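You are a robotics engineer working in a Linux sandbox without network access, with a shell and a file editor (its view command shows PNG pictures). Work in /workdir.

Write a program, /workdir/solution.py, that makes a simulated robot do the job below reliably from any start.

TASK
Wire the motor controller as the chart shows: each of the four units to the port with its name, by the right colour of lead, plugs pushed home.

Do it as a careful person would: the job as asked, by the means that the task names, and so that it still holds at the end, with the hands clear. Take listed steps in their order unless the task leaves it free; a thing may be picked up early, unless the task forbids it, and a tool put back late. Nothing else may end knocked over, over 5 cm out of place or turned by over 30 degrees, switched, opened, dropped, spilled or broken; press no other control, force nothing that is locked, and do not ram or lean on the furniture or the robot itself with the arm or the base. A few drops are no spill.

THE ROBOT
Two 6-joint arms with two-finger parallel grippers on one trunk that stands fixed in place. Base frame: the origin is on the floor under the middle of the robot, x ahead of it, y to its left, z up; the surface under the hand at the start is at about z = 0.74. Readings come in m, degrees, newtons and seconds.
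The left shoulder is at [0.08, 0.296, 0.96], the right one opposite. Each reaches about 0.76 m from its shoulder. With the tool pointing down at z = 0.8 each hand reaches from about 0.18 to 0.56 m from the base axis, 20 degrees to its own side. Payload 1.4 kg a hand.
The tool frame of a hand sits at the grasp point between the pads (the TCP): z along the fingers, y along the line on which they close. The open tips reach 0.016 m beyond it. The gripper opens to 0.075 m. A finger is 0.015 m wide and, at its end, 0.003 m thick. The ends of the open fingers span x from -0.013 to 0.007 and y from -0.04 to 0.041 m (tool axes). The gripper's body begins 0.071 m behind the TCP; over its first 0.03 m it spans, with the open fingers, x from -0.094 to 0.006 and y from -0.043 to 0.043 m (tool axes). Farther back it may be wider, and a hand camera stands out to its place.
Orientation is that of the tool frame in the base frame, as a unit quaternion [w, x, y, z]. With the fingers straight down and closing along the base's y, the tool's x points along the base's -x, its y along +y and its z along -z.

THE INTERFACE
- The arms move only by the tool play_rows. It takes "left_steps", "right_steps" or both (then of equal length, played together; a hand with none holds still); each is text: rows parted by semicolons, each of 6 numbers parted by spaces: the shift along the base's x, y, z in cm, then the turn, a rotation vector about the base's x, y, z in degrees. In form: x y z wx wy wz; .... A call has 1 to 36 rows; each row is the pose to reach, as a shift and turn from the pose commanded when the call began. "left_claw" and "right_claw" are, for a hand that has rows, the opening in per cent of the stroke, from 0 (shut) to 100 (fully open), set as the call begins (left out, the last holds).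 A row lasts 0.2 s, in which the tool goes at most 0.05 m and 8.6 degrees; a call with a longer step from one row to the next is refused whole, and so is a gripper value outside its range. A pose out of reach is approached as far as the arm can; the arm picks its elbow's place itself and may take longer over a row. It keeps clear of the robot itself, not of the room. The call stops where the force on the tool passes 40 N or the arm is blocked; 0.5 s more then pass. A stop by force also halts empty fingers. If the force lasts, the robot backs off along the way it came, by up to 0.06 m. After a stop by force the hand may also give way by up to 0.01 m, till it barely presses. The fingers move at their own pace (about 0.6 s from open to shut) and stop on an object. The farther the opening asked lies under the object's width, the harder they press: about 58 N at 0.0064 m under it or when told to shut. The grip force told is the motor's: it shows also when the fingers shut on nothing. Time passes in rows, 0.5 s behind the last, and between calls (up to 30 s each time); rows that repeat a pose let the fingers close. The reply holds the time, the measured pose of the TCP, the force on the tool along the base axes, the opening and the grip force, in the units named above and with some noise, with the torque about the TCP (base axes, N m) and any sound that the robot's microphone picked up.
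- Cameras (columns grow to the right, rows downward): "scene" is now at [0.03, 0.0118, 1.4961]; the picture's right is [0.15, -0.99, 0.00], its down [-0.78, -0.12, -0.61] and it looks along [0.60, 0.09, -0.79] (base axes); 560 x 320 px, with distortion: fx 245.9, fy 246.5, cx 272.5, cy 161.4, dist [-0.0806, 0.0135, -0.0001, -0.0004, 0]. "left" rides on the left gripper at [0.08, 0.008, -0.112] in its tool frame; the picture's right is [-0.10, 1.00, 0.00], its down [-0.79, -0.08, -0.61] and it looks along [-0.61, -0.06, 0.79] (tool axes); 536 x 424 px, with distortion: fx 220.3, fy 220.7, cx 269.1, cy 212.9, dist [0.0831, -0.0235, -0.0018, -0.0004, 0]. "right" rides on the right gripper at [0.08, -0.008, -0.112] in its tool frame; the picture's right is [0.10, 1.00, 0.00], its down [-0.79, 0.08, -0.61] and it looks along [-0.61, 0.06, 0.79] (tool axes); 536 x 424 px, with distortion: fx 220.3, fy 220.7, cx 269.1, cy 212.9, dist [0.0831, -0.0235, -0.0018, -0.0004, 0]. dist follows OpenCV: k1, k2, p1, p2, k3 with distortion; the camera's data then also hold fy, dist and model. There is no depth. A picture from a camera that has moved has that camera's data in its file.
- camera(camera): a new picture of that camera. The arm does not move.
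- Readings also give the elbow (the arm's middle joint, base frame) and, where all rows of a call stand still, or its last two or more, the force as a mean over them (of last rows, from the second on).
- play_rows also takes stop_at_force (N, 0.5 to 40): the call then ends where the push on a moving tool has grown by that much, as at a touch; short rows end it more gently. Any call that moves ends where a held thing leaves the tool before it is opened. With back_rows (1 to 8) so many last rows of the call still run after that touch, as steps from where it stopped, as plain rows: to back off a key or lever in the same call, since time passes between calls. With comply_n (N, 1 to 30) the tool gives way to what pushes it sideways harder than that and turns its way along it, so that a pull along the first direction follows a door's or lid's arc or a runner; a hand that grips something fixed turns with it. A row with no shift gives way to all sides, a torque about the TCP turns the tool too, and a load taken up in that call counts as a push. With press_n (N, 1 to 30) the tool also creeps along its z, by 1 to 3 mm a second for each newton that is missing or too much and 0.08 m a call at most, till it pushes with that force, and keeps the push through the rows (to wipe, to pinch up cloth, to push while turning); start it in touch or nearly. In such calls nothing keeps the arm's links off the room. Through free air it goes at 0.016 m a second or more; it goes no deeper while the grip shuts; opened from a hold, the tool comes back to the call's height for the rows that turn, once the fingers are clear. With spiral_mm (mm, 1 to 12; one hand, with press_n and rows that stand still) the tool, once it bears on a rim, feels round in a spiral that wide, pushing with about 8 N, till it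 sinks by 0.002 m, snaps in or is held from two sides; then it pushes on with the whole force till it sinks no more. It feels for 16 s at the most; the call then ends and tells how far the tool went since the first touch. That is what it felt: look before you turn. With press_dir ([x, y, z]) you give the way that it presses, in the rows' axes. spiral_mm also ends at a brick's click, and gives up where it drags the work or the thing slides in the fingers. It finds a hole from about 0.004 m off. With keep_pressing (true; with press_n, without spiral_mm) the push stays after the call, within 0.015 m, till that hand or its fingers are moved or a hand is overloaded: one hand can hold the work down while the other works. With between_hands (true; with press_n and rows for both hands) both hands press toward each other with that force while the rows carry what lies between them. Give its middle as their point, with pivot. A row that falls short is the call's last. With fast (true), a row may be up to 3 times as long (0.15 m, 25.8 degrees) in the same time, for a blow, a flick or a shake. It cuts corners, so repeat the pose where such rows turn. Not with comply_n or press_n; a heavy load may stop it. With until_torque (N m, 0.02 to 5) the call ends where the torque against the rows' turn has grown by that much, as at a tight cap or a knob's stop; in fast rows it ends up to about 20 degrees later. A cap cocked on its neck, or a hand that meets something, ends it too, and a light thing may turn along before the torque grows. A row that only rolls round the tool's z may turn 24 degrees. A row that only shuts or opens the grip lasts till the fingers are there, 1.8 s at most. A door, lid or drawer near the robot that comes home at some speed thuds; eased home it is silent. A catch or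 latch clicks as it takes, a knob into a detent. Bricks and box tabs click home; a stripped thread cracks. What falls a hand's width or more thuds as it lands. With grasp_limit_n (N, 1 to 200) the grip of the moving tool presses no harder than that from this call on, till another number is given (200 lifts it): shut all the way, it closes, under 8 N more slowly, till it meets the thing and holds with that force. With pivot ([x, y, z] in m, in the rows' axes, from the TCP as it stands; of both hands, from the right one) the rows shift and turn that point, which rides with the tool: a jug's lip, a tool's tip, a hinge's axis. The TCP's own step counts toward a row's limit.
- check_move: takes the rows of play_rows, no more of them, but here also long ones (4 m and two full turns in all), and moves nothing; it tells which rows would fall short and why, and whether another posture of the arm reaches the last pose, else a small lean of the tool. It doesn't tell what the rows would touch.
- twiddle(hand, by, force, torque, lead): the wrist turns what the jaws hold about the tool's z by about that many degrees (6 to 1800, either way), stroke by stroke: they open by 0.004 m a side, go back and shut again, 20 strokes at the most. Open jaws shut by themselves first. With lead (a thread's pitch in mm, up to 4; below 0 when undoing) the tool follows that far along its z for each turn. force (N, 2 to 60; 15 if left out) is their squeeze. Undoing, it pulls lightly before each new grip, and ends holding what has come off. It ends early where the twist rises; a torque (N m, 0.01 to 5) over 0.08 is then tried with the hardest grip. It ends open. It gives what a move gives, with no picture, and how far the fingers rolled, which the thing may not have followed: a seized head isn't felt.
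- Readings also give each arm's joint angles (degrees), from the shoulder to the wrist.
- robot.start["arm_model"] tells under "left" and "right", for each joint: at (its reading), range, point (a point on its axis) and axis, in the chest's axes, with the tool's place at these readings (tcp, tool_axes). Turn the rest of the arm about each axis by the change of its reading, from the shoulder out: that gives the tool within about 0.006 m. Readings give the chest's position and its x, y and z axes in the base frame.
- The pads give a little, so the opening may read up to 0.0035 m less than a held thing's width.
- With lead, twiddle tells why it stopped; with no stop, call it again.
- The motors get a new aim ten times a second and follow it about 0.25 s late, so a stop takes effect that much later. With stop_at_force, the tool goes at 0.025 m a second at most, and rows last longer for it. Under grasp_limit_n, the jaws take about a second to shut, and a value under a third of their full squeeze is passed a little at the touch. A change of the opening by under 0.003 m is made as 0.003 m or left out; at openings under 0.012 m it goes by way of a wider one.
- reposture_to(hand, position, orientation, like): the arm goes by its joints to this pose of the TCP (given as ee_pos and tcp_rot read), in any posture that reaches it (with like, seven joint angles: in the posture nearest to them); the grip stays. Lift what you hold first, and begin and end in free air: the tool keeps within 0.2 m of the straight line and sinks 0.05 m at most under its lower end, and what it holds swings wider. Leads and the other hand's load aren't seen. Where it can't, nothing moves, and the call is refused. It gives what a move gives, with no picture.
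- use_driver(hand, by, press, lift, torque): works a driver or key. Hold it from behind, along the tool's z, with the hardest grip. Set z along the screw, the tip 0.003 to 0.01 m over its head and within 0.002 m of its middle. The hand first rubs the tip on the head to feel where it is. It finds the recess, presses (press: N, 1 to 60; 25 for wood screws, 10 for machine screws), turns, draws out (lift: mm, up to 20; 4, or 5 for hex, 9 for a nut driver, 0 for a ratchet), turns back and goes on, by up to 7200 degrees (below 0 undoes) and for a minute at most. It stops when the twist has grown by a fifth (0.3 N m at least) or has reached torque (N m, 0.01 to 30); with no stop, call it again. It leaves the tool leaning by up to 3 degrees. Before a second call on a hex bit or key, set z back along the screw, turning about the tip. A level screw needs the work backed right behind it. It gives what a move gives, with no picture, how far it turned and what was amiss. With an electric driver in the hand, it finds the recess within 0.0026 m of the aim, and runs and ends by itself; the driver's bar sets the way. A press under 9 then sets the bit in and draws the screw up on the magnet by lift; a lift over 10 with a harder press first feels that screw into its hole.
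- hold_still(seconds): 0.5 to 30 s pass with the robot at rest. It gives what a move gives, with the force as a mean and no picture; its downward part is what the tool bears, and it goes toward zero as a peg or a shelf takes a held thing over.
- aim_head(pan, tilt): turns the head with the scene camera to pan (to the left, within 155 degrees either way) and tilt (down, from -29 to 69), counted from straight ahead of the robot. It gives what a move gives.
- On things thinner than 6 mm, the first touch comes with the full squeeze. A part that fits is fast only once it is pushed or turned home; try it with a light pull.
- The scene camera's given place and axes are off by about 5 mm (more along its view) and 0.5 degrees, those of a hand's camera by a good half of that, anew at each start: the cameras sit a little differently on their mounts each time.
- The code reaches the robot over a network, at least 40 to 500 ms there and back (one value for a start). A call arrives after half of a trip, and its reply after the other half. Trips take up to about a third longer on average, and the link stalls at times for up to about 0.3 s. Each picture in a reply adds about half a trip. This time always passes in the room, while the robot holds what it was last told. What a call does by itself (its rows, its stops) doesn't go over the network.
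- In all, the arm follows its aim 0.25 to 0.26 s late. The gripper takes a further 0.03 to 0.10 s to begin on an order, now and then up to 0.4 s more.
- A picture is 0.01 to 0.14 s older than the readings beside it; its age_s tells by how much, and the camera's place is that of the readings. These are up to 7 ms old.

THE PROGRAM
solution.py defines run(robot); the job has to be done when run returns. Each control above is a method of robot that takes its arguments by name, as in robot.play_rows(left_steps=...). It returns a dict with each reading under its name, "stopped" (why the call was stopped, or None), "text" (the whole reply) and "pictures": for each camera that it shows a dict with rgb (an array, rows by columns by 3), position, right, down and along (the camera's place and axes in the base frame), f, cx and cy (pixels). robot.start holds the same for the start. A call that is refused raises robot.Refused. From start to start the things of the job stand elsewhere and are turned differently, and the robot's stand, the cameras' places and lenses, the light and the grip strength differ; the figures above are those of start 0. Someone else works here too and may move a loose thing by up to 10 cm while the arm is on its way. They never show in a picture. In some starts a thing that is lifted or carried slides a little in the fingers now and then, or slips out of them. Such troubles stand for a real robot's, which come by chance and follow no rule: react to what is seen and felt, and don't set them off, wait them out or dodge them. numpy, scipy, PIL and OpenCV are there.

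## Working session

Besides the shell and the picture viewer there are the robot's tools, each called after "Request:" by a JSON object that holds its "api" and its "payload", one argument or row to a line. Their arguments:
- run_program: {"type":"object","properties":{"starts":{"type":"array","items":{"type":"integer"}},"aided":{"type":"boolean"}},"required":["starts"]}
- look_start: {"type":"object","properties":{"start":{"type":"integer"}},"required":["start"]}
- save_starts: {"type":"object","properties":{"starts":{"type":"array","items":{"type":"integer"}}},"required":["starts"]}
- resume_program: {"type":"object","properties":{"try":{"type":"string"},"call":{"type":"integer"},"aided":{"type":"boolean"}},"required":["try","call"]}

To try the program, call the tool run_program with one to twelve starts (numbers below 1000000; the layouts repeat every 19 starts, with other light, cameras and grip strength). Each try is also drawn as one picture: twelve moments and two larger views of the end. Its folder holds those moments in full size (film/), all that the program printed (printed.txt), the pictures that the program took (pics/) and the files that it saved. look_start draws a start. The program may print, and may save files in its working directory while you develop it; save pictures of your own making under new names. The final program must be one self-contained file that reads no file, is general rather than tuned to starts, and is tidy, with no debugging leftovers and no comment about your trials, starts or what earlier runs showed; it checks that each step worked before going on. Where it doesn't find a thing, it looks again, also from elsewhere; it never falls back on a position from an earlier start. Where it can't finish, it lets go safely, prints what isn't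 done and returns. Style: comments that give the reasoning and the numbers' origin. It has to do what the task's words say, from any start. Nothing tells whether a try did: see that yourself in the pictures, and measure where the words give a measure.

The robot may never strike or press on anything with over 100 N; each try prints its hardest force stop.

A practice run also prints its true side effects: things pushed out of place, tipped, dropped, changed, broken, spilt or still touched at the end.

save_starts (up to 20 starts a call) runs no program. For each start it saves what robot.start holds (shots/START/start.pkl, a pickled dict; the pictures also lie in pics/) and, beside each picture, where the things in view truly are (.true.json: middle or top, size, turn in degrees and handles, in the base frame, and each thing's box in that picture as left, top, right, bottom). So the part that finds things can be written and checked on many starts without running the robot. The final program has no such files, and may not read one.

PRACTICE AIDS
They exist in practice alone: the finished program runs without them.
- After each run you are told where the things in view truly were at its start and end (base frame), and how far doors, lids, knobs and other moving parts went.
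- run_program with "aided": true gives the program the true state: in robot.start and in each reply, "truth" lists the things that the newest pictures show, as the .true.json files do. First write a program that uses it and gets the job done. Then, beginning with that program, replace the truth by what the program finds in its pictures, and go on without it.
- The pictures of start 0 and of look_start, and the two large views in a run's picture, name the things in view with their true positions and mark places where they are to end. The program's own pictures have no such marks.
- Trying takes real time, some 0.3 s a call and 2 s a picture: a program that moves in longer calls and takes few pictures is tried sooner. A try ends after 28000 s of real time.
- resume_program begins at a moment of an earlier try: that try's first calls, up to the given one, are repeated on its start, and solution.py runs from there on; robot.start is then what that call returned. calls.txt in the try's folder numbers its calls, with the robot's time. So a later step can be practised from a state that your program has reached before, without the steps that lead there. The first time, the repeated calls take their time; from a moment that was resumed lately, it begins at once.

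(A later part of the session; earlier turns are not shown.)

```bash
cd /workdir && cat src/e_job.py
```

```text
# ------------------------------------------------------------------------------------------- job
ROW = np.array([(-.05, -.33, 0), (.07, .39, .12)])      # cables may arch anywhere in here
# Calibration poses of the left hand (x, y, z, yaw, lean, roll), mirrored for the right: from above,
# as when taking a plug and as when plugging it in, for the errors change with the posture.
TOUR = ((-.02, .20, .19, -5, 25, 0), (-.02, .08, .18, -22, 32, 0), (-.05, .18, .18, 15, 22, -5),
        (-.06, .14, .18, -55, 15, 8), (-.12, .30, .11, -85, -32, 0), (-.14, .22, .10, -70, -32, 8),
        (-.13, .22, .11, -100, -30, 12), (-.14, .12, .11, -95, -25, 22),
        (-.04, .25, .16, -6, 58, 0), (-.03, .03, .16, -30, 58, 0), (-.08, -.05, .21, -55, 42, 0))
# Where the pin is tried, in mm ahead and to the left of its aim; the hole takes it from 1 mm off.
TAPS = ((0, 0), (0, 1.3), (0, -1.3), (-2, 0), (2, 0), (0, 2.6), (0, -2.6), (-2, 1.5), (-2, -1.5),
        (2, 1.5), (2, -1.5))


class Job:
    def __init__(self, robot):
        self.link = Link(robot)
        self.arms = [Arm(self.link, "left"), Arm(self.link, "right")]
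        self.base = None                        # the base frame in the bench frame
        self.wiring = {}                        # colour: its two sockets
        self.seated = set()                     # sockets whose plug is home
        self.setbacks = Counter()               # by socket: the turns that did not get it plugged
        self.plugs, self.cables = {}, {}        # by colour: what lay loose at the last look

    # ---- getting about
    def other(self, arm):
        return self.arms[arm is self.arms[0]]

    def travel(self, arm, goal, opening=None):
        """Move by the lowest way that keeps 2 cm from the boxes, or else by the clearest."""
        obstacles, start = Obstacles(self.seated, more=[ROW, [(-9, -9, -9), (9, 9, .02)]]), arm.pose
        ways = []
        for height in (0, .12, .16, .2, .24):
            stops = [lifted(pose, height) for pose in (start, goal) if pose[2, 3] < height] + [goal]
            if arm.reaches(*stops, spare=0):
                poses = [pose for leg in zip([start] + stops, stops) for pose in arm.route(*leg)]
                squeeze = sum(max(.02 - obstacles.clearance([pose], SLIM), 0) for pose in poses)
                ways.append((squeeze + .02 * height, stops))
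        for stop in min(ways, key=lambda way: way[0], default=(0, [goal]))[1]:
            arm.go(stop, opening=opening)

    def park(self, arm):
        """Beside the table's near corner, out of the head camera's sight."""
        goal = arm.base @ tool_pose((.25, .52 * arm.side, 1), 40 * arm.side, 10)
        if self.base is None:
            arm.go(goal, opening=0)
        elif norm(gap(arm.pose, goal)[:3]) > .04:
            self.travel(arm, goal)

    def head_view(self, pan=0, tilt=56):
        self.link.call("aim_head", pan=pan, tilt=tilt)
        return self.link.view("scene")

    # ---- finding things
    def orient(self):
        """Find the boxes and read the chart."""
        for arm in self.arms:
            self.park(arm)
        for pan, tilt in ((0, 56), (15, 50), (-15, 50), (0, 42), (30, 56), (-30, 56)):
            view = self.head_view(pan, tilt)
            bench, score = find_bench(view)
            view.pose = inv(bench) @ view.pose
            wiring = read_chart(view) if score > .65 else None      # wrong places score up to 0.62
            say('bench', bench[:3, 3], heading(bench[:, 0]), score) #DBG
            if wiring:
                self.base, self.wiring = inv(bench), wiring
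                for arm in self.arms:
                    arm.base = self.base
                return
        raise Trouble("the boxes and the chart were not found")

    def calibrate(self, arm):
        for nearer in (0, .04):
            for x, y, z, yaw, lean, roll in TOUR:
                goal = tool_pose((x - nearer, y * arm.side, z), yaw * arm.side, lean, roll * arm.side)
                if arm.reaches(goal):
                    self.travel(arm, goal)
                    arm.look()
                else: say('skip', x, y, z) #DBG
            if len(arm.sightings) >= 8:
                say('cal', arm.name, (ERROR_MEAN + ERROR_SPREAD * arm.errors).round(1).tolist()) #DBG
                return self.park(arm)
        raise Trouble(f"the {arm.name} camera does not find the sockets")

    def survey(self, pan=0):
        """See from above where the loose plugs and the cables lie now."""
        for arm in self.arms:
            self.park(arm)
        view = self.head_view(pan)
        view.pose = self.base @ view.pose
        for colour in HUES:
            loose = len(set(self.wiring[colour]) - self.seated)
            self.plugs[colour] = find_plugs(view, colour, self.seated)[:loose]
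            self.cables[colour] = find_cable(view, colour, self.seated)
        say('survey', *['%s(%.0f,%.0f,%.0f)' % (c[0], *mm(p[:2, 3]), heading(p[:, 2])) for c in HUES for p in self.plugs[c]]) #DBG

    def look_closer(self, arm, colour, plug):
        """The plug as the hand camera sees it; its surroundings are brought up to date too."""
        view, place = arm.look(), plug[:3, 3]
        for other in HUES:
            seen = [p for p in find_plugs(view, other, self.seated) if norm(p[:3, 3] - place) < .13]
            if other == colour:
                if not seen:
                    raise Trouble(f"the {colour} plug is no longer there")
                nearest = min(seen, key=lambda p: norm(p[:3, 3] - place))
            else:
                self.plugs[other] = seen + [old for old in self.plugs[other] if
                                            all(norm(gap(old, new)[:3]) > .02 for new in seen)]
                old, new = self.cables[other], find_cable(view, other, self.seated)
                self.cables[other] = np.r_[old[norm(old - place, axis=1) > .05],
                                           new[norm(new - place, axis=1) <= .05]]
        plug, share = fit_plug([view], colour, nearest, (.3, 4, 4, 15, .3))
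        say('  see', pz(plug), np.round(share, 2)); spy_fit([view], plug) #DBG
        return plug

    def obstacles(self, colour):
        others = [other for other in HUES if other != colour]
        return Obstacles(self.seated, [plug for other in others for plug in self.plugs[other]],
                         [self.cables[other] for other in others])

    # ---- taking a plug
    def arms_for(self, colour, socket):
        """The arms that reach a socket; the left one is best for a lead's left end."""
        leftmost = max(self.wiring[colour], key=lambda k: SOCKETS[k, 1])
        arms = self.arms if socket == leftmost else self.arms[::-1]
        return arms[:1] if socket < len(UNITS) else arms

    def choose_grasp(self, colour, socket, plug):
        obstacles = self.obstacles(colour)
        if plug[2, 3] < 2 * PLUG_RADIUS:
            for grasp in ready_grasps(self.arms_for(colour, socket), plug):
                if snagged(grasp, obstacles) < 3 and usable(grasp, obstacles, .003):
                    return grasp
        nearest_first = sorted(self.arms, key=lambda arm: -arm.side * plug[1, 3])
        for grasp in moving_grasps(nearest_first, plug):
            if usable(grasp, obstacles, .002):
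                return grasp
        raise Trouble(f"no room to take the {colour} plug")

    def take(self, colour, socket, plug):
        """Close the fingers on a plug. Returns the grasp."""
        grasp = self.choose_grasp(colour, socket, plug)
        for _ in range(4):                      # the plug may have been moved meanwhile
            arm, aimed = grasp.arm, grasp.pose
            self.park(self.other(arm))
            self.travel(arm, backed(aimed, .06), grasp.opening)
            plug = self.look_closer(arm, colour, plug)
            grasp = self.choose_grasp(colour, socket, plug)
            change = gap(aimed, grasp.pose)
            if grasp.arm is arm and norm(change[:3]) < .02 and norm(change[3:]) < 25:
                break
        else:
            raise Trouble(f"the {colour} plug does not stay in one place")
        arm.go(backed(grasp.pose, .05), opening=grasp.opening)
        arm.settle(backed(grasp.pose, .02), .0015)
        view = arm.look()
        now, (share,) = fit_plug([view], colour, plug, (.1, 4, 4, 10, .1))
        change = gap(plug, now)
        say('  grasp', arm.name, 'ready' if grasp.ready else 'move', pz(grasp.pose), 'near', mm(change[:3]), change[5].round(1), round(share, 2)); spy_fit([view], now) #DBG
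        if share < .45 or norm(change[:3]) > .005:
            raise Trouble(f"the {colour} plug has moved")
        goal = now @ inv(plug) @ grasp.pose
        arm.go(goal, .006)
        say('  down', mm(gap(goal, arm.pose)[:3]), gap(goal, arm.pose)[3:].round(1), arm.read('ft_force')) #DBG
        width = arm.grip(0)
        if not .0095 < width < (.0155 if grasp.ready else .021):    # it reads up to 3.5 mm short
            raise Trouble(f"the fingers closed to {width * 1000:.0f} mm, not on the plug")
        # The pads have centred the plug between them and squared it.
        held = inv(arm.pose) @ now
        arm.held = frame(held[:3, 3] * (1, 0, 1), heading(held[[2, 0], 2]) * Y)
        if held[1, 1] < 0:
            arm.held = arm.held @ frame(turn=180 * Z)
        say('  held', width, pz(arm.held)) #DBG
        if grasp.ready:
            self.measure(arm, colour, [arm.look()], (.1, 2, 3, 1, .1))
        return grasp

    def lay_down(self, arm, colour, socket):
        """Put a held plug on the nearest clear spot from which it can be taken well."""
        obstacles, plug = self.obstacles(colour), arm.pose @ arm.held
        taker = self.arms_for(colour, socket)[0]
        anchors = SOCKETS[list(self.seated & set(self.wiring[colour]))]
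        cables = cKDTree(np.r_[obstacles.cables, [(9, 9, 9)]])

        def cost(spot):
            crowding = max(.03 - cables.query(apply(spot, np.outer((.01, -.01, -.03), Z)))[0].min(), 0)
            return norm(gap(plug, spot)[:3]) + 10 * crowding

        spots = [lying_plug((x, y, PLUG_RADIUS + .001), taker.side * yaw) for x, y, yaw in
                 product(np.arange(-.23, -.11, .015), np.arange(-.4, .41, .025), (95, 115))]
        for spot, room in product(sorted(spots, key=cost), (.015,)):
            goal = spot @ inv(arm.held)
            goal = moved(goal, max(.001 - apply(goal, hand_points(SLIM))[:, 2].min(), 0) * Z)
            if (np.all(norm(anchors - spot[:3, 3], axis=1) < CABLE_LENGTH - .06)
                    and usable(Grasp(arm, goal, SLIM, False), obstacles, .008)
                    and all(usable(next(ready_grasps([taker], spot @ frame(turn=turn * X))),
                                   obstacles, room) for turn in (-12, 12))):    # the cable may turn it
                break
        else:
            raise Trouble(f"no clear spot for the {colour} plug")
        say('  lay', pz(spot)) #DBG
        arm.go(backed(arm.pose, .03), .01)
        self.travel(arm, lifted(goal, .06))
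        arm.go(lifted(goal, goal[2, 3] + .012), .02)
        arm.go(goal, .005)
        arm.grip(SLIM)
        arm.held = None
        arm.go(backed(arm.pose, .07), .015)

    # ---- plugging in
    def aim(self, arm, colour, socket):
        """Bring the plug upright over its socket and measure it there with both cameras.
        Returns the hand's yaw."""
        helper, obstacles = self.other(arm), Obstacles(self.seated)
        yaw = max(arm.bearing(SOCKETS[socket]) + np.array([0, -8, 8, -16, 16]), key=lambda yaw: min(
            .006, obstacles.clearance([upright(arm.held, socket, yaw, (0, 0, 0))], .022)))
        arm.go(backed(arm.pose, .05), .012)
        self.travel(arm, lifted(upright(arm.held, socket, yaw, (-100, 0, 0)), .125))
        over = upright(arm.held, socket, yaw, (0, 0, 35))
        arm.go(over, .02)
        self.travel(helper, watching_pose(helper, SOCKETS[socket] + .03 * Z, over), 0)
        say('  yaw', round(yaw), round(arm.bearing(SOCKETS[socket])), 'post', pz(helper.pose)); checkpoint(self, colour, socket, arm.name, yaw) #DBG
        views = [arm.look(), helper.look()]
        say('  ring', [(v.rings[socket] - v.project(SOCKETS[socket])[0]).round(1).tolist() if socket in v.rings else None for v in views]) #DBG
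        self.measure(arm, colour, views, (3, 2, 3, 1, .1))
        return yaw

    def locate(self, arm, colour, views, guess, doubt):
        """Fit a held plug, leaving out what the fingers hide from the other hand's camera."""
        hand = arm.pose

        def hidden(view, places):
            rays = unit(view.pose[:3, 3] - places)[:, None] * np.arange(0, .06, .001)[:, None]
            own = norm(gap(hand @ arm.mount, view.pose)[:3]) < .03
            return in_fingers(hand, places[:, None] + rays, .014, .014).any(1) & ~own

        plug, shares = fit_plug(views, colour, guess, doubt, hidden)
        g = gap(np.eye(4), inv(guess) @ plug); spy_fit(views, plug) #DBG
        say('    fit', mm(g[:3]), g[3:5].round(1), np.round(shares, 2), truth(colour, inv(self.base) @ plug)) #DBG
        return plug, shares

    def measure(self, arm, colour, views, doubt):
        """Correct the plug's pose in the hand."""
        plug, shares = self.locate(arm, colour, views, arm.pose @ arm.held, doubt)
        if shares[0] < .4:
            raise Trouble(f"the {colour} plug is not where the fingers took it")
        arm.held = inv(arm.pose) @ plug

    def push_home(self, arm, colour, socket, yaw):
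        """Tap lightly till the watching camera sees the pin sink, then push till it snaps."""
        def press(*rows):
            """Rows of (mm ahead, mm deep, newtons, two tilts)."""
            first = len(commands) - 1
            commands.extend(arm.pressing(upright(arm.held, socket, yaw, (x + ahead, y, -depth),
                                                 tilt or (0, 0)), force)
                            for ahead, depth, force, *tilt in rows)
            arm.play(commands[first:])

        off = lambda: mm(apply(frame(turn=-yaw * Z), apply(arm.pose @ arm.held, PIN_TIP * Z) - SOCKETS[socket])) #DBG
        snaps = self.link.sounds.count("snap")
        for x, y in TAPS:
            above = upright(arm.held, socket, yaw, (x, y, 2.5))
            arm.settle(above, .0008)
            o = off() #DBG
            commands = [arm.pressing(above, 0)]
            press((0, -1, 0), (0, .5, 1), (0, 2, 3), (-2, 3, 4), (1.5, 3, 4), (-1, 4, 6), (0, 5.5, 8),
                  (0, 5.5, 8))
            expected = upright(arm.held, socket, yaw, (x / 2, y / 2, -2.5)) @ arm.held
            plug, (share,) = self.locate(arm, colour, [self.other(arm).look()], expected,
                                         (2, .1, 4, .1, .1))
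            sunk = SOCKETS[socket, 2] - apply(plug, PIN_TIP * Z)[2]
            say('  tap', x, y, o, off(), 'sunk', mm(sunk)) #DBG
            if sunk > .0022 or self.link.sounds.count("snap") > snaps:
                break
            press((0, 4, 5), (0, 2, 2), (0, 0, 0), (0, -3, 0))
        else:
            raise Trouble(f"the {colour} plug does not find its socket")
        pushes = [[(0, 5 + .3 * f, f) for f in (force - 2, force, force)] for force in (13, 17, 20, 23)]
        pushes += [[(0, 14, 23)] * 2, [(0, 16, 23)] * 2]
        pushes += [[(0, 14, 23, size * np.sin(t), size * np.cos(t)) for t in np.arange(9) * np.pi / 4]
                   + [(0, 14, 23)] for size in (3, 6)]
        for k, rows in enumerate(pushes):
            press(*rows)
            if self.link.sounds.count("snap") > snaps:
                break
        say('  PUSH', k, off(), (frame(turn=-yaw * Z)[:3, :3] @ arm.read('ft_force')).round()) #DBG
        press(*np.linspace(rows[-1], (0, 8, 0), 7)[1:])
        if self.link.sounds.count("snap") == snaps:
            raise Trouble(f"the {colour} plug does not snap in")

    def plug_in(self, colour, socket):
        arms = self.arms_for(colour, socket)
        if not self.plugs[colour]:
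            raise Trouble(f"no loose {colour} plug in sight")
        plug = max(self.plugs[colour], key=lambda plug: arms[0].side * plug[1, 3])
        grasp = self.take(colour, socket, plug)
        arm = grasp.arm
        if not grasp.ready:
            return self.lay_down(arm, colour, socket)
        yaw = self.aim(arm, colour, socket)
        self.push_home(arm, colour, socket, yaw)
        self.seated.add(socket)
        arm.grip(.022)
        held, arm.held = arm.held, None
        arm.go(upright(held, socket, yaw, (-30, 0, 0)), .01)
        arm.go(lifted(upright(held, socket, yaw, (-90, 0, 0)), .11), .02)
        self.locate(arm, colour, [self.other(arm).look()], upright(held, socket, yaw, (0, 0, -8)) @ held, (2, .1, 4, .1, .1)) #DBG
        self.park(self.other(arm))

    def let_go(self, arm, colour, socket):
        """After trouble: lay down what is still held, and draw the hand back."""
        if arm.held is not None and arm.read("grip_width") > .008:
            self.park(self.other(arm))
            self.lay_down(arm, colour, socket)
        elif arm.pose[2, 3] < .1:
            arm.grip(SLIM)
            if arm.reaches(backed(arm.pose, .04), spare=0):
                arm.go(backed(arm.pose, .04), .015)
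        arm.held = None

    def next_socket(self):
        """Short leads first, as the long ones stretch across them, and of a lead's two ends the
        one that drags the other least."""
        def span(colour):
            return np.ptp(SOCKETS[list(self.wiring[colour]), 1])

        def drag(socket):
            side = self.arms_for(colour, socket)[0].side
            far_end = min(self.plugs[colour], key=lambda plug: side * plug[1, 3], default=np.eye(4))
            return norm(far_end[:3, 3] - SOCKETS[socket])

        for colour in sorted(HUES, key=span):
            empty = set(self.wiring[colour]) - self.seated
            if empty:
                return colour, min(empty, key=drag)
        return None

    def work(self):
        if self.base is None: #DBG
         self.orient()
         for arm in self.arms:
            self.calibrate(arm)
        for _ in range(DBG.get('turns', 16)):
            checkpoint(self) #DBG
            self.survey()
            step = self.next_socket()
            if step is None:
                return say('ALL DONE')
            say('==', step[0], SOCKET_NAMES[step[1]]) #DBG
            try:
                self.plug_in(*step)
            except Trouble as trouble:
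                say('TROUBLE', trouble)
                for arm in self.arms:
                    self.let_go(arm, *step)
            self.setbacks[step[1]] += 1
            if self.setbacks[step[1]] > 4:
                return


def run(robot):
    Job(robot).work()
```

```bash
cd /workdir && cat dev/devtail.py dev/build.py dev/resume.py dev/log.sh dev/fits.py dev/show.py dev/vis.py; ls runs/ | tail -8; ls runs/016_start2
```

```text
import pickle as _pk, time as _time, traceback as _tb
DBG={}
np.set_printoptions(precision=4,suppress=True,linewidth=200)
_f=None; _LOG=[]; _VIEWS=[]
def say(*a):
    global _f
    if not _LOG: return
    if _f is None: _f=open('log.txt','w')
    print(len(_LOG)-1,*a,file=_f,flush=True)
def mm(v): return (np.asarray(v)*1000).round(1)
def pz(T): return '%s az %.0f el %.1f'%(mm(T[:3,3]),heading(T[:3,2]),90-angle(T[:3,2],Z))
class Spy:
    def __init__(s,r): s._r=r; s.start=r.start; s.Refused=r.Refused; _LOG.append(('start',{},r.start))
    def __getattr__(s,n):
        def f(**k):
            r=getattr(s._r,n)(**k); q=dict(r); q.pop('text',None)
            q['pictures']={c:{a:b for a,b in p.items() if a!='rgb'} for c,p in r.get('pictures',{}).items()}
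            _LOG.append((n,k,q))
            if r.get('stopped') or r.get('heard'): say('   !',n,r.get('stopped'),r.get('heard'))
            return r
        return f
_main=globals().get('run')
def run(robot):
    t=_time.time(); c=_time.process_time()
    try: _main(Spy(robot))
    except Exception: say(_tb.format_exc()); print(_tb.format_exc()[-400:])
    finally:
        say('real s',round(_time.time()-t),'cpu',round(_time.process_time()-c)); _pk.dump(_LOG,open('log.pkl','wb')); _pk.dump(_VIEWS,open('views.pkl','wb'))
def spy_view(arm,v,before):
    g=gap(before,v.pose); v.call=len(_LOG)-1
    _VIEWS.append((v.call,arm.name,v.pose,v.rings,arm.errors,arm.base,arm.mount))
    if DBG.get('v',1) and (norm(g[:3])>.0015 or not v.rings): say('   look',arm.name[0],sorted(v.rings),mm(g[:3]),g[3:].round(2))
_FITS=[]
def spy_fit(views,plug):
    _FITS.append([(v.call,v.pose,plug,f[3]) for v,f in zip(views,DBG['fit'][0])]); _pk.dump(_FITS,open('fits.pkl','wb'))
def truth(colour,plug):
    T=[t for _,_,r in _LOG[-2:] for t in r.get('truth',[]) if t['name']==colour+' plug']
    if not T: return ''
    c=apply(plug,-.0037*Z); t=min(T,key=lambda t:norm(t['centre']-c))
    return 'TRUE %s tilt %s'%(mm(t['centre']-c).round(),t.get('tilt'))
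_CK={}
def checkpoint(job,*extra):
    r,job.link.robot=job.link.robot,None; pics=job.link.readings.pop('pictures',None)
    st=lambda o:{k:v for k,v in o.__dict__.items() if k not in ('link','arms')}
    _CK[len(_LOG)-1]=_pk.dumps((st(job),[st(a) for a in job.arms],extra)); job.link.robot=r; _pk.dump(_CK,open('ck.pkl','wb'))
def restore(robot,blob):
    import base64,zlib
    j,arms,extra=_pk.loads(zlib.decompress(base64.b64decode(blob))); job=Job.__new__(Job); job.__dict__.update(j); job.link=Link(robot); job.arms=[]
    for d in arms: a=Arm.__new__(Arm); a.__dict__.update(d); a.link=job.link; job.arms.append(a)
    return job,extra
import sys,glob,re
# build.py [final|tailfile]  -> solution.py ; always also writes tmp/lib.py (importable, with DBG lines)
src=''.join(open(f).read() for f in sorted(glob.glob('/workdir/src/*.py')))
mode=sys.argv[1] if len(sys.argv)>1 else ''
dev=src+'\n'+open('/workdir/dev/devtail.py').read()
open('/workdir/tmp/lib.py','w').write(dev)
if mode=='final':
    out=''.join(l for l in src.splitlines(True) if '#DBG' not in l).rstrip()+'\n'
elif mode=='lib': sys.exit()
else:
    out=dev+(open(mode).read() if mode else '')
open('/workdir/solution.py','w').write(out); compile(out,'s','exec'); print(len(out.splitlines()),'lines')
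# resume.py RUN CALL [turns] -> solution.py that goes on from the last survey checkpoint <= CALL
import sys,pickle,base64,zlib,glob,os
run=glob.glob('/workdir/runs/'+sys.argv[1])[0]; C=pickle.load(open(run+'/ck.pkl','rb'))
c=max(k for k in C if k<=int(sys.argv[2]) and not pickle.loads(C[k])[2])
open('/workdir/tmp/res.py','w').write('DBG["turns"]=%s\ndef _main(robot):\n    restore(robot,%r)[0].work()\n'%((sys.argv+['16'])[3],base64.b64encode(zlib.compress(C[c]))))
os.system('python /workdir/dev/build.py /workdir/tmp/res.py'); print('resume',run.split('/')[-1],c)
#!/bin/bash
# log.sh RUNGLOB [egrep pattern]
for f in /workdir/runs/$1/log.txt; do echo "## $(basename $(dirname $f))"; grep -E "${2:-.}" $f | grep -v ' look [lr] ' | sed 's/  */ /g; s/\[ /[/g; s/\. / /g; s/\.\]/]/g; s/ \]/]/g' | cut -c1-190; done
# fits.py RUN [from to] : crops of plug fits
from vis import *
run=glob.glob('/workdir/runs/'+sys.argv[1])[0]; lo,hi=map(int,sys.argv[2:4]) if len(sys.argv)>2 else (0,9999)
V=views(run); ims=[]
for F in pickle.load(open(run+'/fits.pkl','rb')):
    for call,pose,plug,edges in F:
        if lo<=call<=hi and (len(sys.argv)<5 or eval(sys.argv[4])):
            v=V[call](); v.pose=pose; im=crop(v,plug,edges,half=220*.03/norm(pose[:3,3]-plug[:3,3]),S=210); cv2.putText(im,str(call),(2,12),0,.45,(0,255,255)); ims.append(im)
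sheet(ims[:32],8)
# show.py RUN scale calls...
from vis import *
run=glob.glob('/workdir/runs/'+sys.argv[1])[0]; k=float(sys.argv[2]); ims=[]
for c in sys.argv[3:]:
    c=min(picmap(run),key=lambda x:abs(x-int(c)+.1)); im=cv2.imread(picfile(run,c))
    if im.shape[1]==560: im=cv2.resize(im[50:262,130:398],(536,424),interpolation=cv2.INTER_CUBIC)
    im=cv2.resize(im,None,fx=k,fy=k,interpolation=cv2.INTER_AREA); cv2.putText(im,str(c),(2,12),0,.45,(0,255,255)); ims.append(im)
sheet(ims,min(len(ims),int(3.1/k)),'/workdir/tmp/b.png')
import sys,pickle,json,glob; sys.path[:0]=['/workdir/tmp']
from lib import *
def pic(f):
    p=json.load(open(f[:-3]+'json')); p['rgb']=cv2.imread(f)[...,::-1]; return p
def crop(v,plug,edges=(),half=28,S=280,img=None):
    c=v.project(plug[:3,3])[0]; k=S/2/half; M=np.array([[k,0,S/2-k*c[0]],[0,k,S/2-k*c[1]]])
    im=cv2.warpAffine(v.rgb if img is None else np.dstack([img]*3),M,(S,S),flags=cv2.INTER_CUBIC).clip(0,255).astype(np.uint8)[...,::-1].copy()
    for u in v.project(np.r_[apply(plug,outline_points(v,plug)[0]),[apply(plug,PIN_TIP*Z)]]): cv2.circle(im,tuple(np.int32(M@np.r_[u,1])),1,(255,255,255),-1)
    for u in edges: cv2.circle(im,tuple(np.int32(M@np.r_[u,1])),1,(255,0,255),-1)
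    for u in v.project(SOCKETS).clip(-999,999): cv2.drawMarker(im,tuple(np.int32(M@np.r_[u,1])),(255,255,0),0,8)
    return im
def sheet(ims,n=6,f='/workdir/tmp/a.png'):
    ims=list(ims); ims+=[ims[0]*0]*(-len(ims)%n); cv2.imwrite(f,np.vstack([np.hstack(ims[i:i+n]) for i in range(0,len(ims),n)]))
def views(run):
    out={}
    for call,name,pose,rings,errors,base,mount in pickle.load(open(run+'/views.pkl','rb')):
        out[call]=lambda call=call,name=name,pose=pose,rings=rings,errors=errors,base=base,mount=mount:_v(run,call,name,pose,rings,errors,base,mount)
    return out
def _v(run,call,name,pose,rings,errors,base,mount):
    v=View(pic(picfile(run,call))); v.pose=pose; v.rings=rings; v.name=name; v.call=call
    a=Arm.__new__(Arm); a.name=name; a.side=1 if name=='left' else -1; a.errors=errors; a.base=base; a.mount=mount; v.arm=a
    return v

import functools
@functools.lru_cache
def picmap(run):
    L=pickle.load(open(run+'/log.pkl','rb')); calls=[i for i,(n,k,r) in enumerate(L) if n=='camera']
    F=sorted(glob.glob(run+'/pics/*.png'),key=lambda f:int(f.split('/')[-1].split('_')[0])); F=[f for f in F if '/000_' not in f]
    return dict(zip(calls,F[-len(calls):]))
def picfile(run,call): return picmap(run)[call]
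011_start2
012_start2
013_start2
014_start2
015_start2
016_start1
016_start2
016_start8
calls.txt
ck.pkl
film
film.png
fits.pkl
log.pkl
log.txt
pics
printed.txt
solution.py
views.pkl
```

```bash
cd /workdir && dev/log.sh 'runs/016_start2' '.' | cut -c1-200
```

```text
## 016_start2grep: /workdir/runs/runs/016_start2/log.txt: No such file or directory
```

```bash
cd /workdir && dev/log.sh '016_start2' '.' | cut -c1-200
```

```text
## 016_start2
4 chart (np.float32(8.0), np.float32(5.2), ('yellow', 'blue', 'green', 'red'))
4 bench [0.5307 -0.0327 0.74] 1.0 0.7703736
30 cal left [-0.4, 0.1, 0.2, -4.0, 2.2, 0.2, 0.8, -0.3, 1.5, 2.4, 0.2, 0.3, -24.6, -5.6, -4.9, 0.0, -1.3, 0.1, -1.1, 2.3, 5.6, 0.0, 0.0, 0.1]
57 cal right [1.0, 0.0, 0.7, 4.8, -0.7, -0.0, 1.5, 0.0, 0.1, 2.1, 0.2, 0.2, 24.6, -2.8, -9.0, 0.0, -1.5, 0.2, 0.5, 0.2, 4.0, 0.1, -0.1, -0.1]
60 survey r(-237,155,93) r(-204,-376,-82) y(-137,203,89) y(-118,-327,-82) g(-96,-218,-85) g(-117,311,88) b(-174,-247,-87) b(-185,284,91)
60 == green WHEEL port
63 see [-117.7 312.4 7.1] az 93 el -0.1 [1]
67 grasp left ready [-117.5 307.3 15.4] az 93 el -61.0 near [-0 0.1 0] -0.0 0.81
68 down [1.1 1.4 -0.1] [-0.1 0.1 -0.3] [4.1, -3.7, 0.6]
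69 held 0.0132 [-0.8 0 8.9] az 0 el 29.0
70 fit [-0 0.2 0.4] [0.8 0] [0.76] TRUE [8 -2 -0] tilt 90
76 yaw -38 -38 post [2.3 -112.2 216.6] az 16 el -45.4
78 ring [None, [0.0, -0.0]]
78 fit [0.5 0.2 0.3] [-0.4 -0] [0.79 0.5] TRUE [3 -8 -2] tilt 1
82 fit [1.4 -0 -4.6] [0 -0] [1] TRUE [3 -6 -3] tilt 1
82 tap 0 0 [0.6 0.4 2.8] [-0.8 -0.2 -4] sunk -2.1
86 fit [0.2 0 0.1] [-0 -0] [0.92] TRUE [1 -8 -0] tilt 1
86 tap 0 1.3 [0.1 1.4 2.7] [-2.2 1.2 -4.3] sunk 2.6
89 ! play_rows None snap
89 PUSH 2 [-7.9 1.8 -16.9] [14 -1 9]
94 fit [0.1 0 -1.4] [-0 -0] [1] TRUE [2 -7 -2] tilt 1
98 survey r(-236,155,92) r(-204,-376,-83) y(-137,203,89) y(-118,-326,-84) g(-75,-202,-66) b(-174,-247,-87) b(-185,284,90)
98 == green WHEEL unit
100 see [-70.9 -201.9 7] az -68 el -0.0 [1]
104 grasp right ready [-75.3 -196.8 19.2] az -55 el -55.0 near [-0.2 -0 0] 0.3 0.95
105 down [0.6 -0.8 0.9] [-0.4 0.1 0.1] [-2.7, -1.6, 1.9]
106 held 0.0138 [-2.3 0 13.3] az 0 el 35.0
107 fit [-0 -0.4 0.3] [-0.1 -0] [0.74] TRUE [-1 -9 -0] tilt 90
113 yaw 8 8 post [-5.9 -59.5 196.7] az -39 el -45.1
115 ring [[-0.0, 0.0], [-0.0, 0.3]]
115 fit [0.1 0.7 -0.3] [-0.2 -0] [0.83 0.96] TRUE [-0 -8 -1] tilt 3
121 fit [-0 -0 -0.9] [-0 -0] [0.68] TRUE [-0 -8 -2] tilt 3
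121 tap 0 0 [-0.2 -0 2.3] [-1.3 -0.5 -5.5] sunk 1.6
129 fit [-0.1 -0 -1.5] [-0 -0] [0.52] TRUE [1 -9 -3] tilt 4
129 tap 0 1.3 [-0.2 2.3 2.1] [-1.1 0.9 -5.2] sunk 1.0
136 fit [0.4 -0 -0.4] [-0 -0] [0.57] TRUE [0 -8 -2] tilt 4
136 tap 0 -1.3 [-0 -0.9 2.5] [-1.5 -0.9 -5.9] sunk 2.1
142 fit [0.7 -0 -3.1] [-0 -0] [0.68] TRUE [-1 -8 -3] tilt 4
142 tap -2 0 [-2.5 0.4 2.3] [-2.7 0.1 -3.9] sunk -0.6
147 fit [1.6 -0 -2.9] [-0 -0] [0.48] TRUE [0 -8 -2] tilt 9
147 tap 2 0 [2.2 0.2 1.8] [1.2 0.1 -4.9] sunk -0.4
155 fit [0 0 -6.2] [-0 -0] [0.26] TRUE [-1 -6 -5] tilt 13
155 tap 0 2.6 [-0.5 2.2 1.6] [-1 2.9 -3.3] sunk -3.7
162 fit [-0.5 0 -6.4] [-0 -0] [0.45] TRUE [-2 -10 -5] tilt 15
162 tap 0 -2.6 [0.1 -2.3 2] [-3.1 -2 -3.2] sunk -3.9
167 fit [-2 0 -6.6] [-0 -0] [0.42] TRUE [-1 -7 -5] tilt 16
167 tap -2 1.5 [-2.8 1.2 2.5] [-5.2 1 -3.1] sunk -4.1
175 fit [-0.1 0 -11.6] [-0 -0] [0.3] TRUE [-2 -9 -10] tilt 16
175 tap -2 -1.5 [-2.9 -1.6 2.1] [-3.9 -2.1 -3.6] sunk -9.1
183 fit [0.7 0 -2.2] [-0 -0] [0.42] TRUE [1 -7 -2] tilt 21
183 tap 2 1.5 [1.5 1.2 2.1] [2.2 0.7 -4.6] sunk 0.3
189 fit [3.9 -0 -12.6] [-0 -0] [0.29] TRUE [-4 -9 -12] tilt 22
189 tap 2 -1.5 [2 -1.9 2.3] [0.8 0.4 -4.3] sunk -10.1
190 TROUBLE the green plug does not find its socket
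191 lay [-170 -175 8] az -95 el 0.0
202 survey r(-236,154,91) r(-204,-375,-82) y(-118,-327,-83) y(-137,203,90) g(-194,-178,-99) b(-185,284,91) b(-174,-246,-80)
202 == green WHEEL unit
204 see [-190.2 -180.2 7.3] az -100 el -0.1 [1]
208 grasp right ready [-190.5 -174.1 17.2] az -88 el -57.1 near [-0.1 -0.4 0] 0.5 0.79
209 down [-0.6 1.7 0.4] [-0 0.2 -0.2] [0.0, -0.4, 1.6]
210 held 0.014 [-0.3 0 12.5] az 0 el 32.4
211 fit [-0 -0.4 1.1] [0.3 -0] [0.76] TRUE [-2 -6 1] tilt 89
215 yaw 8 8 post [-0.1 -58.1 191.1] az -39 el -45.1
217 ring [[0.2, -0.0], [-0.1, 0.2]]
217 fit [-0 1.5 -0.7] [-0.4 -0] [0.83 1] TRUE [-0 -8 -1] tilt 0
224 fit [-1.3 -0 -1.1] [-0 -0] [0.68] TRUE [0 -8 -3] tilt 0
224 tap 0 0 [1.4 -0.2 4.3] [-2.6 0.5 -5.3] sunk 1.4
232 fit [-2 -0 -1] [-0 -0] [0.89] TRUE [-0 -8 -4] tilt 2
232 tap 0 1.3 [0 2.1 2.6] [-3.7 -0.7 -6.4] sunk 1.5
240 fit [-0.8 -0 -1.8] [0 -0] [0.93] TRUE [-0 -6 -1] tilt 2
240 tap 0 -1.3 [0.7 -1.4 3.1] [-3 -1.1 -4.7] sunk 0.7
246 fit [-0.1 -0 -1.6] [0 -0] [0.78] TRUE [-0 -8 -2] tilt 0
246 tap -2 0 [-2.5 0.1 2.8] [-2.9 -0.2 -4.8] sunk 0.9
254 fit [-2.1 -0 -0.6] [-0 -0] [0.85] TRUE [-0 -8 -2] tilt 0
254 tap 2 0 [2 0 3.2] [-2.9 -1.7 -5.9] sunk 1.9
262 fit [1.8 -0 -3.5] [-0 -0] [0.71] TRUE [-1 -7 -1] tilt 0
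262 tap 0 2.6 [1.1 1.7 3.5] [-0.7 2.7 -3.1] sunk -1.0
270 fit [-0.6 -0 -1] [0 -0] [0.74] TRUE [-1 -8 -2] tilt 1
270 tap 0 -2.6 [-0.1 -2.9 2.7] [-2.8 -1.4 -4.9] sunk 1.5
278 fit [-0.1 -0 -2] [0 -0] [0.74] TRUE [0 -9 -4] tilt 0
278 tap -2 1.5 [-1.8 1.8 1.7] [-2.9 -0.6 -5.4] sunk 0.5
282 fit [-0.9 0 -3.8] [-0 -0] [0.89] TRUE [-0 -7 -3] tilt 1
282 tap -2 -1.5 [-2.5 -1.4 2.3] [-3.9 0.6 -4.3] sunk -1.3
290 fit [3.1 0 -6.6] [-0 -0] [0.53] TRUE [-1 -7 -4] tilt 3
290 tap 2 1.5 [1.8 2.3 2.5] [2.3 3.3 -3.3] sunk -4.1
295 fit [0.2 -0 0.3] [-0 -0] [0.67] TRUE [-2 -8 -1] tilt 4
295 tap 2 -1.5 [1.6 -1.8 2.6] [-0.9 -1.4 -6.8] sunk 2.8
297 ! play_rows None snap
297 PUSH 1 [-6.5 -0.8 -15.9] [6 0 14]
302 fit [0.9 -0 -1.8] [0 0] [0.71] TRUE [-1 -8 -3] tilt 4
306 survey r(-237,154,91) r(-205,-376,-83) y(-137,203,90) y(-118,-327,-83) b(-185,284,91) b(-174,-246,-76)
306 == yellow LAMP port
308 see [-111.9 -326.5 7] az -88 el -0.1 [0.97]
312 grasp right ready [-112.2 -320.6 15.2] az -88 el -58.0 near [0.1 -0 0] 0.1 0.79
313 down [2.1 -0.9 -0.2] [0.1 0.1 0.3] [-0.4, 2.4, 2.4]
314 held 0.0135 [-0.1 0 9.4] az 0 el 32.0
315 fit [-0 -0.4 0.6] [-0.1 0] [0.81] TRUE [-5 -9 -0] tilt 90
321 yaw 31 31 post [-12.8 137.5 189.5] az -23 el -55.6
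323 ring [[0.1, 0.0], [0.1, -0.0]]
323 fit [1.7 1.5 0] [0.2 0] [0.81 0.87] TRUE [3 -8 -1] tilt 1
328 fit [1 0 1.5] [-0 -0] [1] TRUE [2 -8 0] tilt 1
328 tap 0 0 [-0.1 -0.1 1.8] [-1.5 1.5 -6.7] sunk 4.0
330 ! play_rows None snap
330 PUSH 1 [-6.6 1.2 -18.1] [5 1 13]
335 fit [0.5 -0 0.2] [-0 -0] [0.92] TRUE [2 -7 -2] tilt 1
339 survey r(-237,154,92) r(-205,-376,-83) y(-111,192,73) b(-174,-246,-76) b(-185,284,90)
339 == yellow LAMP unit
341 see [-111.2 192.6 7.1] az 77 el -0.1 [0.97]
344 grasp left ready [-112.5 186.8 15.2] az 77 el -58.0 near [0.5 -0.2 0] -0.3 0.79
345 down [-0.3 -0 0] [0 -0.1 0.3] [1.0, -4.1, 2.8]
346 held 0.0138 [0.3 0 10] az 0 el 32.2
347 fit [-0 0.1 0.4] [0.4 -0] [0.79] TRUE [6 -2 -0] tilt 90
352 yaw -5 -5 post [8.4 165.2 186.4] az 40 el -45.3
354 ring [[0.0, -0.2], None]
354 fit [-2.1 0.1 -0.4] [-0.1 0] [0.88 0] TRUE [10 -7 -2] tilt 1
359 fit [0 0 0] [-0 -0] [0] TRUE [10 -5 2] tilt 1
359 tap 0 0 [0.2 0.5 1.9] [-1.2 1.8 -1.8] sunk 2.5
362 ! play_rows stopped in row 3 (left hand): the force on the tool passed its limit at 40 N (the readings are from after the stop); the commanded pose is now the measured one None
362 TROUBLE stopped in row 3 (left hand): the force on the tool passed its limit at 40 N (the readings are from after the stop); the commanded pose is now the measured one
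363 Traceback (most recent call last):
 File "solution.py", line 1102, in work
 self.plug_in(*step)
 ~~~~~~~~~~~~^^^^^^^
 File "solution.py", line 1052, in plug_in
 self.push_home(arm, colour, socket, yaw)
 ~~~~~~~~~~~~~~^^^^^^^^^^^^^^^^^^^^^^^^^^
 File "solution.py", line 1034, in push_home
 press(*rows)
 ~~~~~^^^^^^^
 File "solution.py", line 1008, in press
 arm.play(commands[first:])
 ~~~~~~~~^^^^^^^^^^^^^^^^^^
 File "solution.py", line 578, in play
 self.link.call("play_rows", **{self.name + "_steps": steps,
 ~~~~~~~~~~~~~~^^^^^^^^^^^^^^^^^^^^^^^^^^^^^^^^^^^^^^^^^^^^^
 self.name + "_claw": 100 * self.opening / STROKE})
 ^^^^^^^^^^^^^^^^^^^^^^^^^^^^^^^^^^^^^^^^^^^^^^^^^^
 File "solution.py", line 463, in call
 raise Trouble(reply["stopped"])
<run_path>.Trouble: stopped in row 3 (left hand): the force on the tool passed its limit at 40 N (the readings are from after the stop); the commanded pose is now the measured one
During handling of the above exception, another exception occurred:
Traceback (most recent call last):
 File "solution.py", line 1139, in run
 try: _main(Spy(robot))
 ~~~~~^^^^^^^^^^^^
 File "solution.py", line 1113, in run
 Job(robot).work()
 ~~~~~~~~~~~~~~~^^
 File "solution.py", line 1106, in work
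 self.let_go(arm, *step)
 ~~~~~~~~~~~^^^^^^^^^^^^
 File "solution.py", line 1065, in let_go
 self.lay_down(arm, colour, socket)
 ~~~~~~~~~~~~~^^^^^^^^^^^^^^^^^^^^^
 File "solution.py", line 951, in lay_down
 raise Trouble(f"no clear spot for the {colour} plug")
<run_path>.Trouble: no clear spot for the yellow plug
363 real s 1082 cpu 27
```

```bash
cd /workdir/dev && python show.py '016_start2' 1 353 354 359 114 115 121
```

```text
(no output)
```

View /workdir/tmp/b.png

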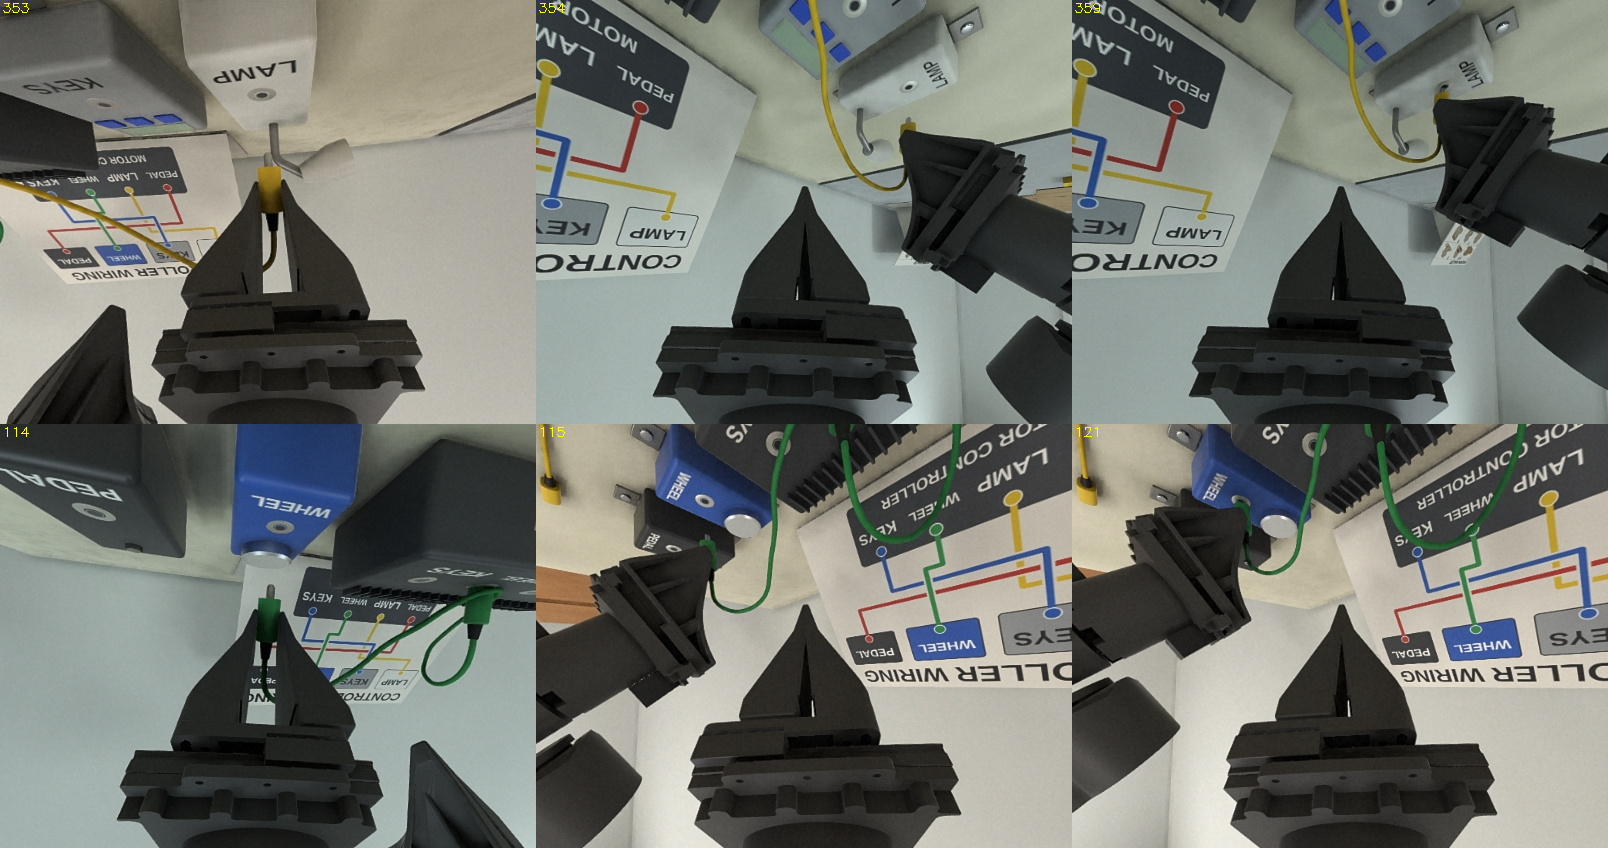

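```bash
cd /workdir/dev && python fits.py '016_start2' 100 370 'call in (114,115,121,129,136,142,147,155,216,217,224,232,240,246,254,262,295,302,322,323,328,335,353,354,359)'
```

```text
(no output)
```

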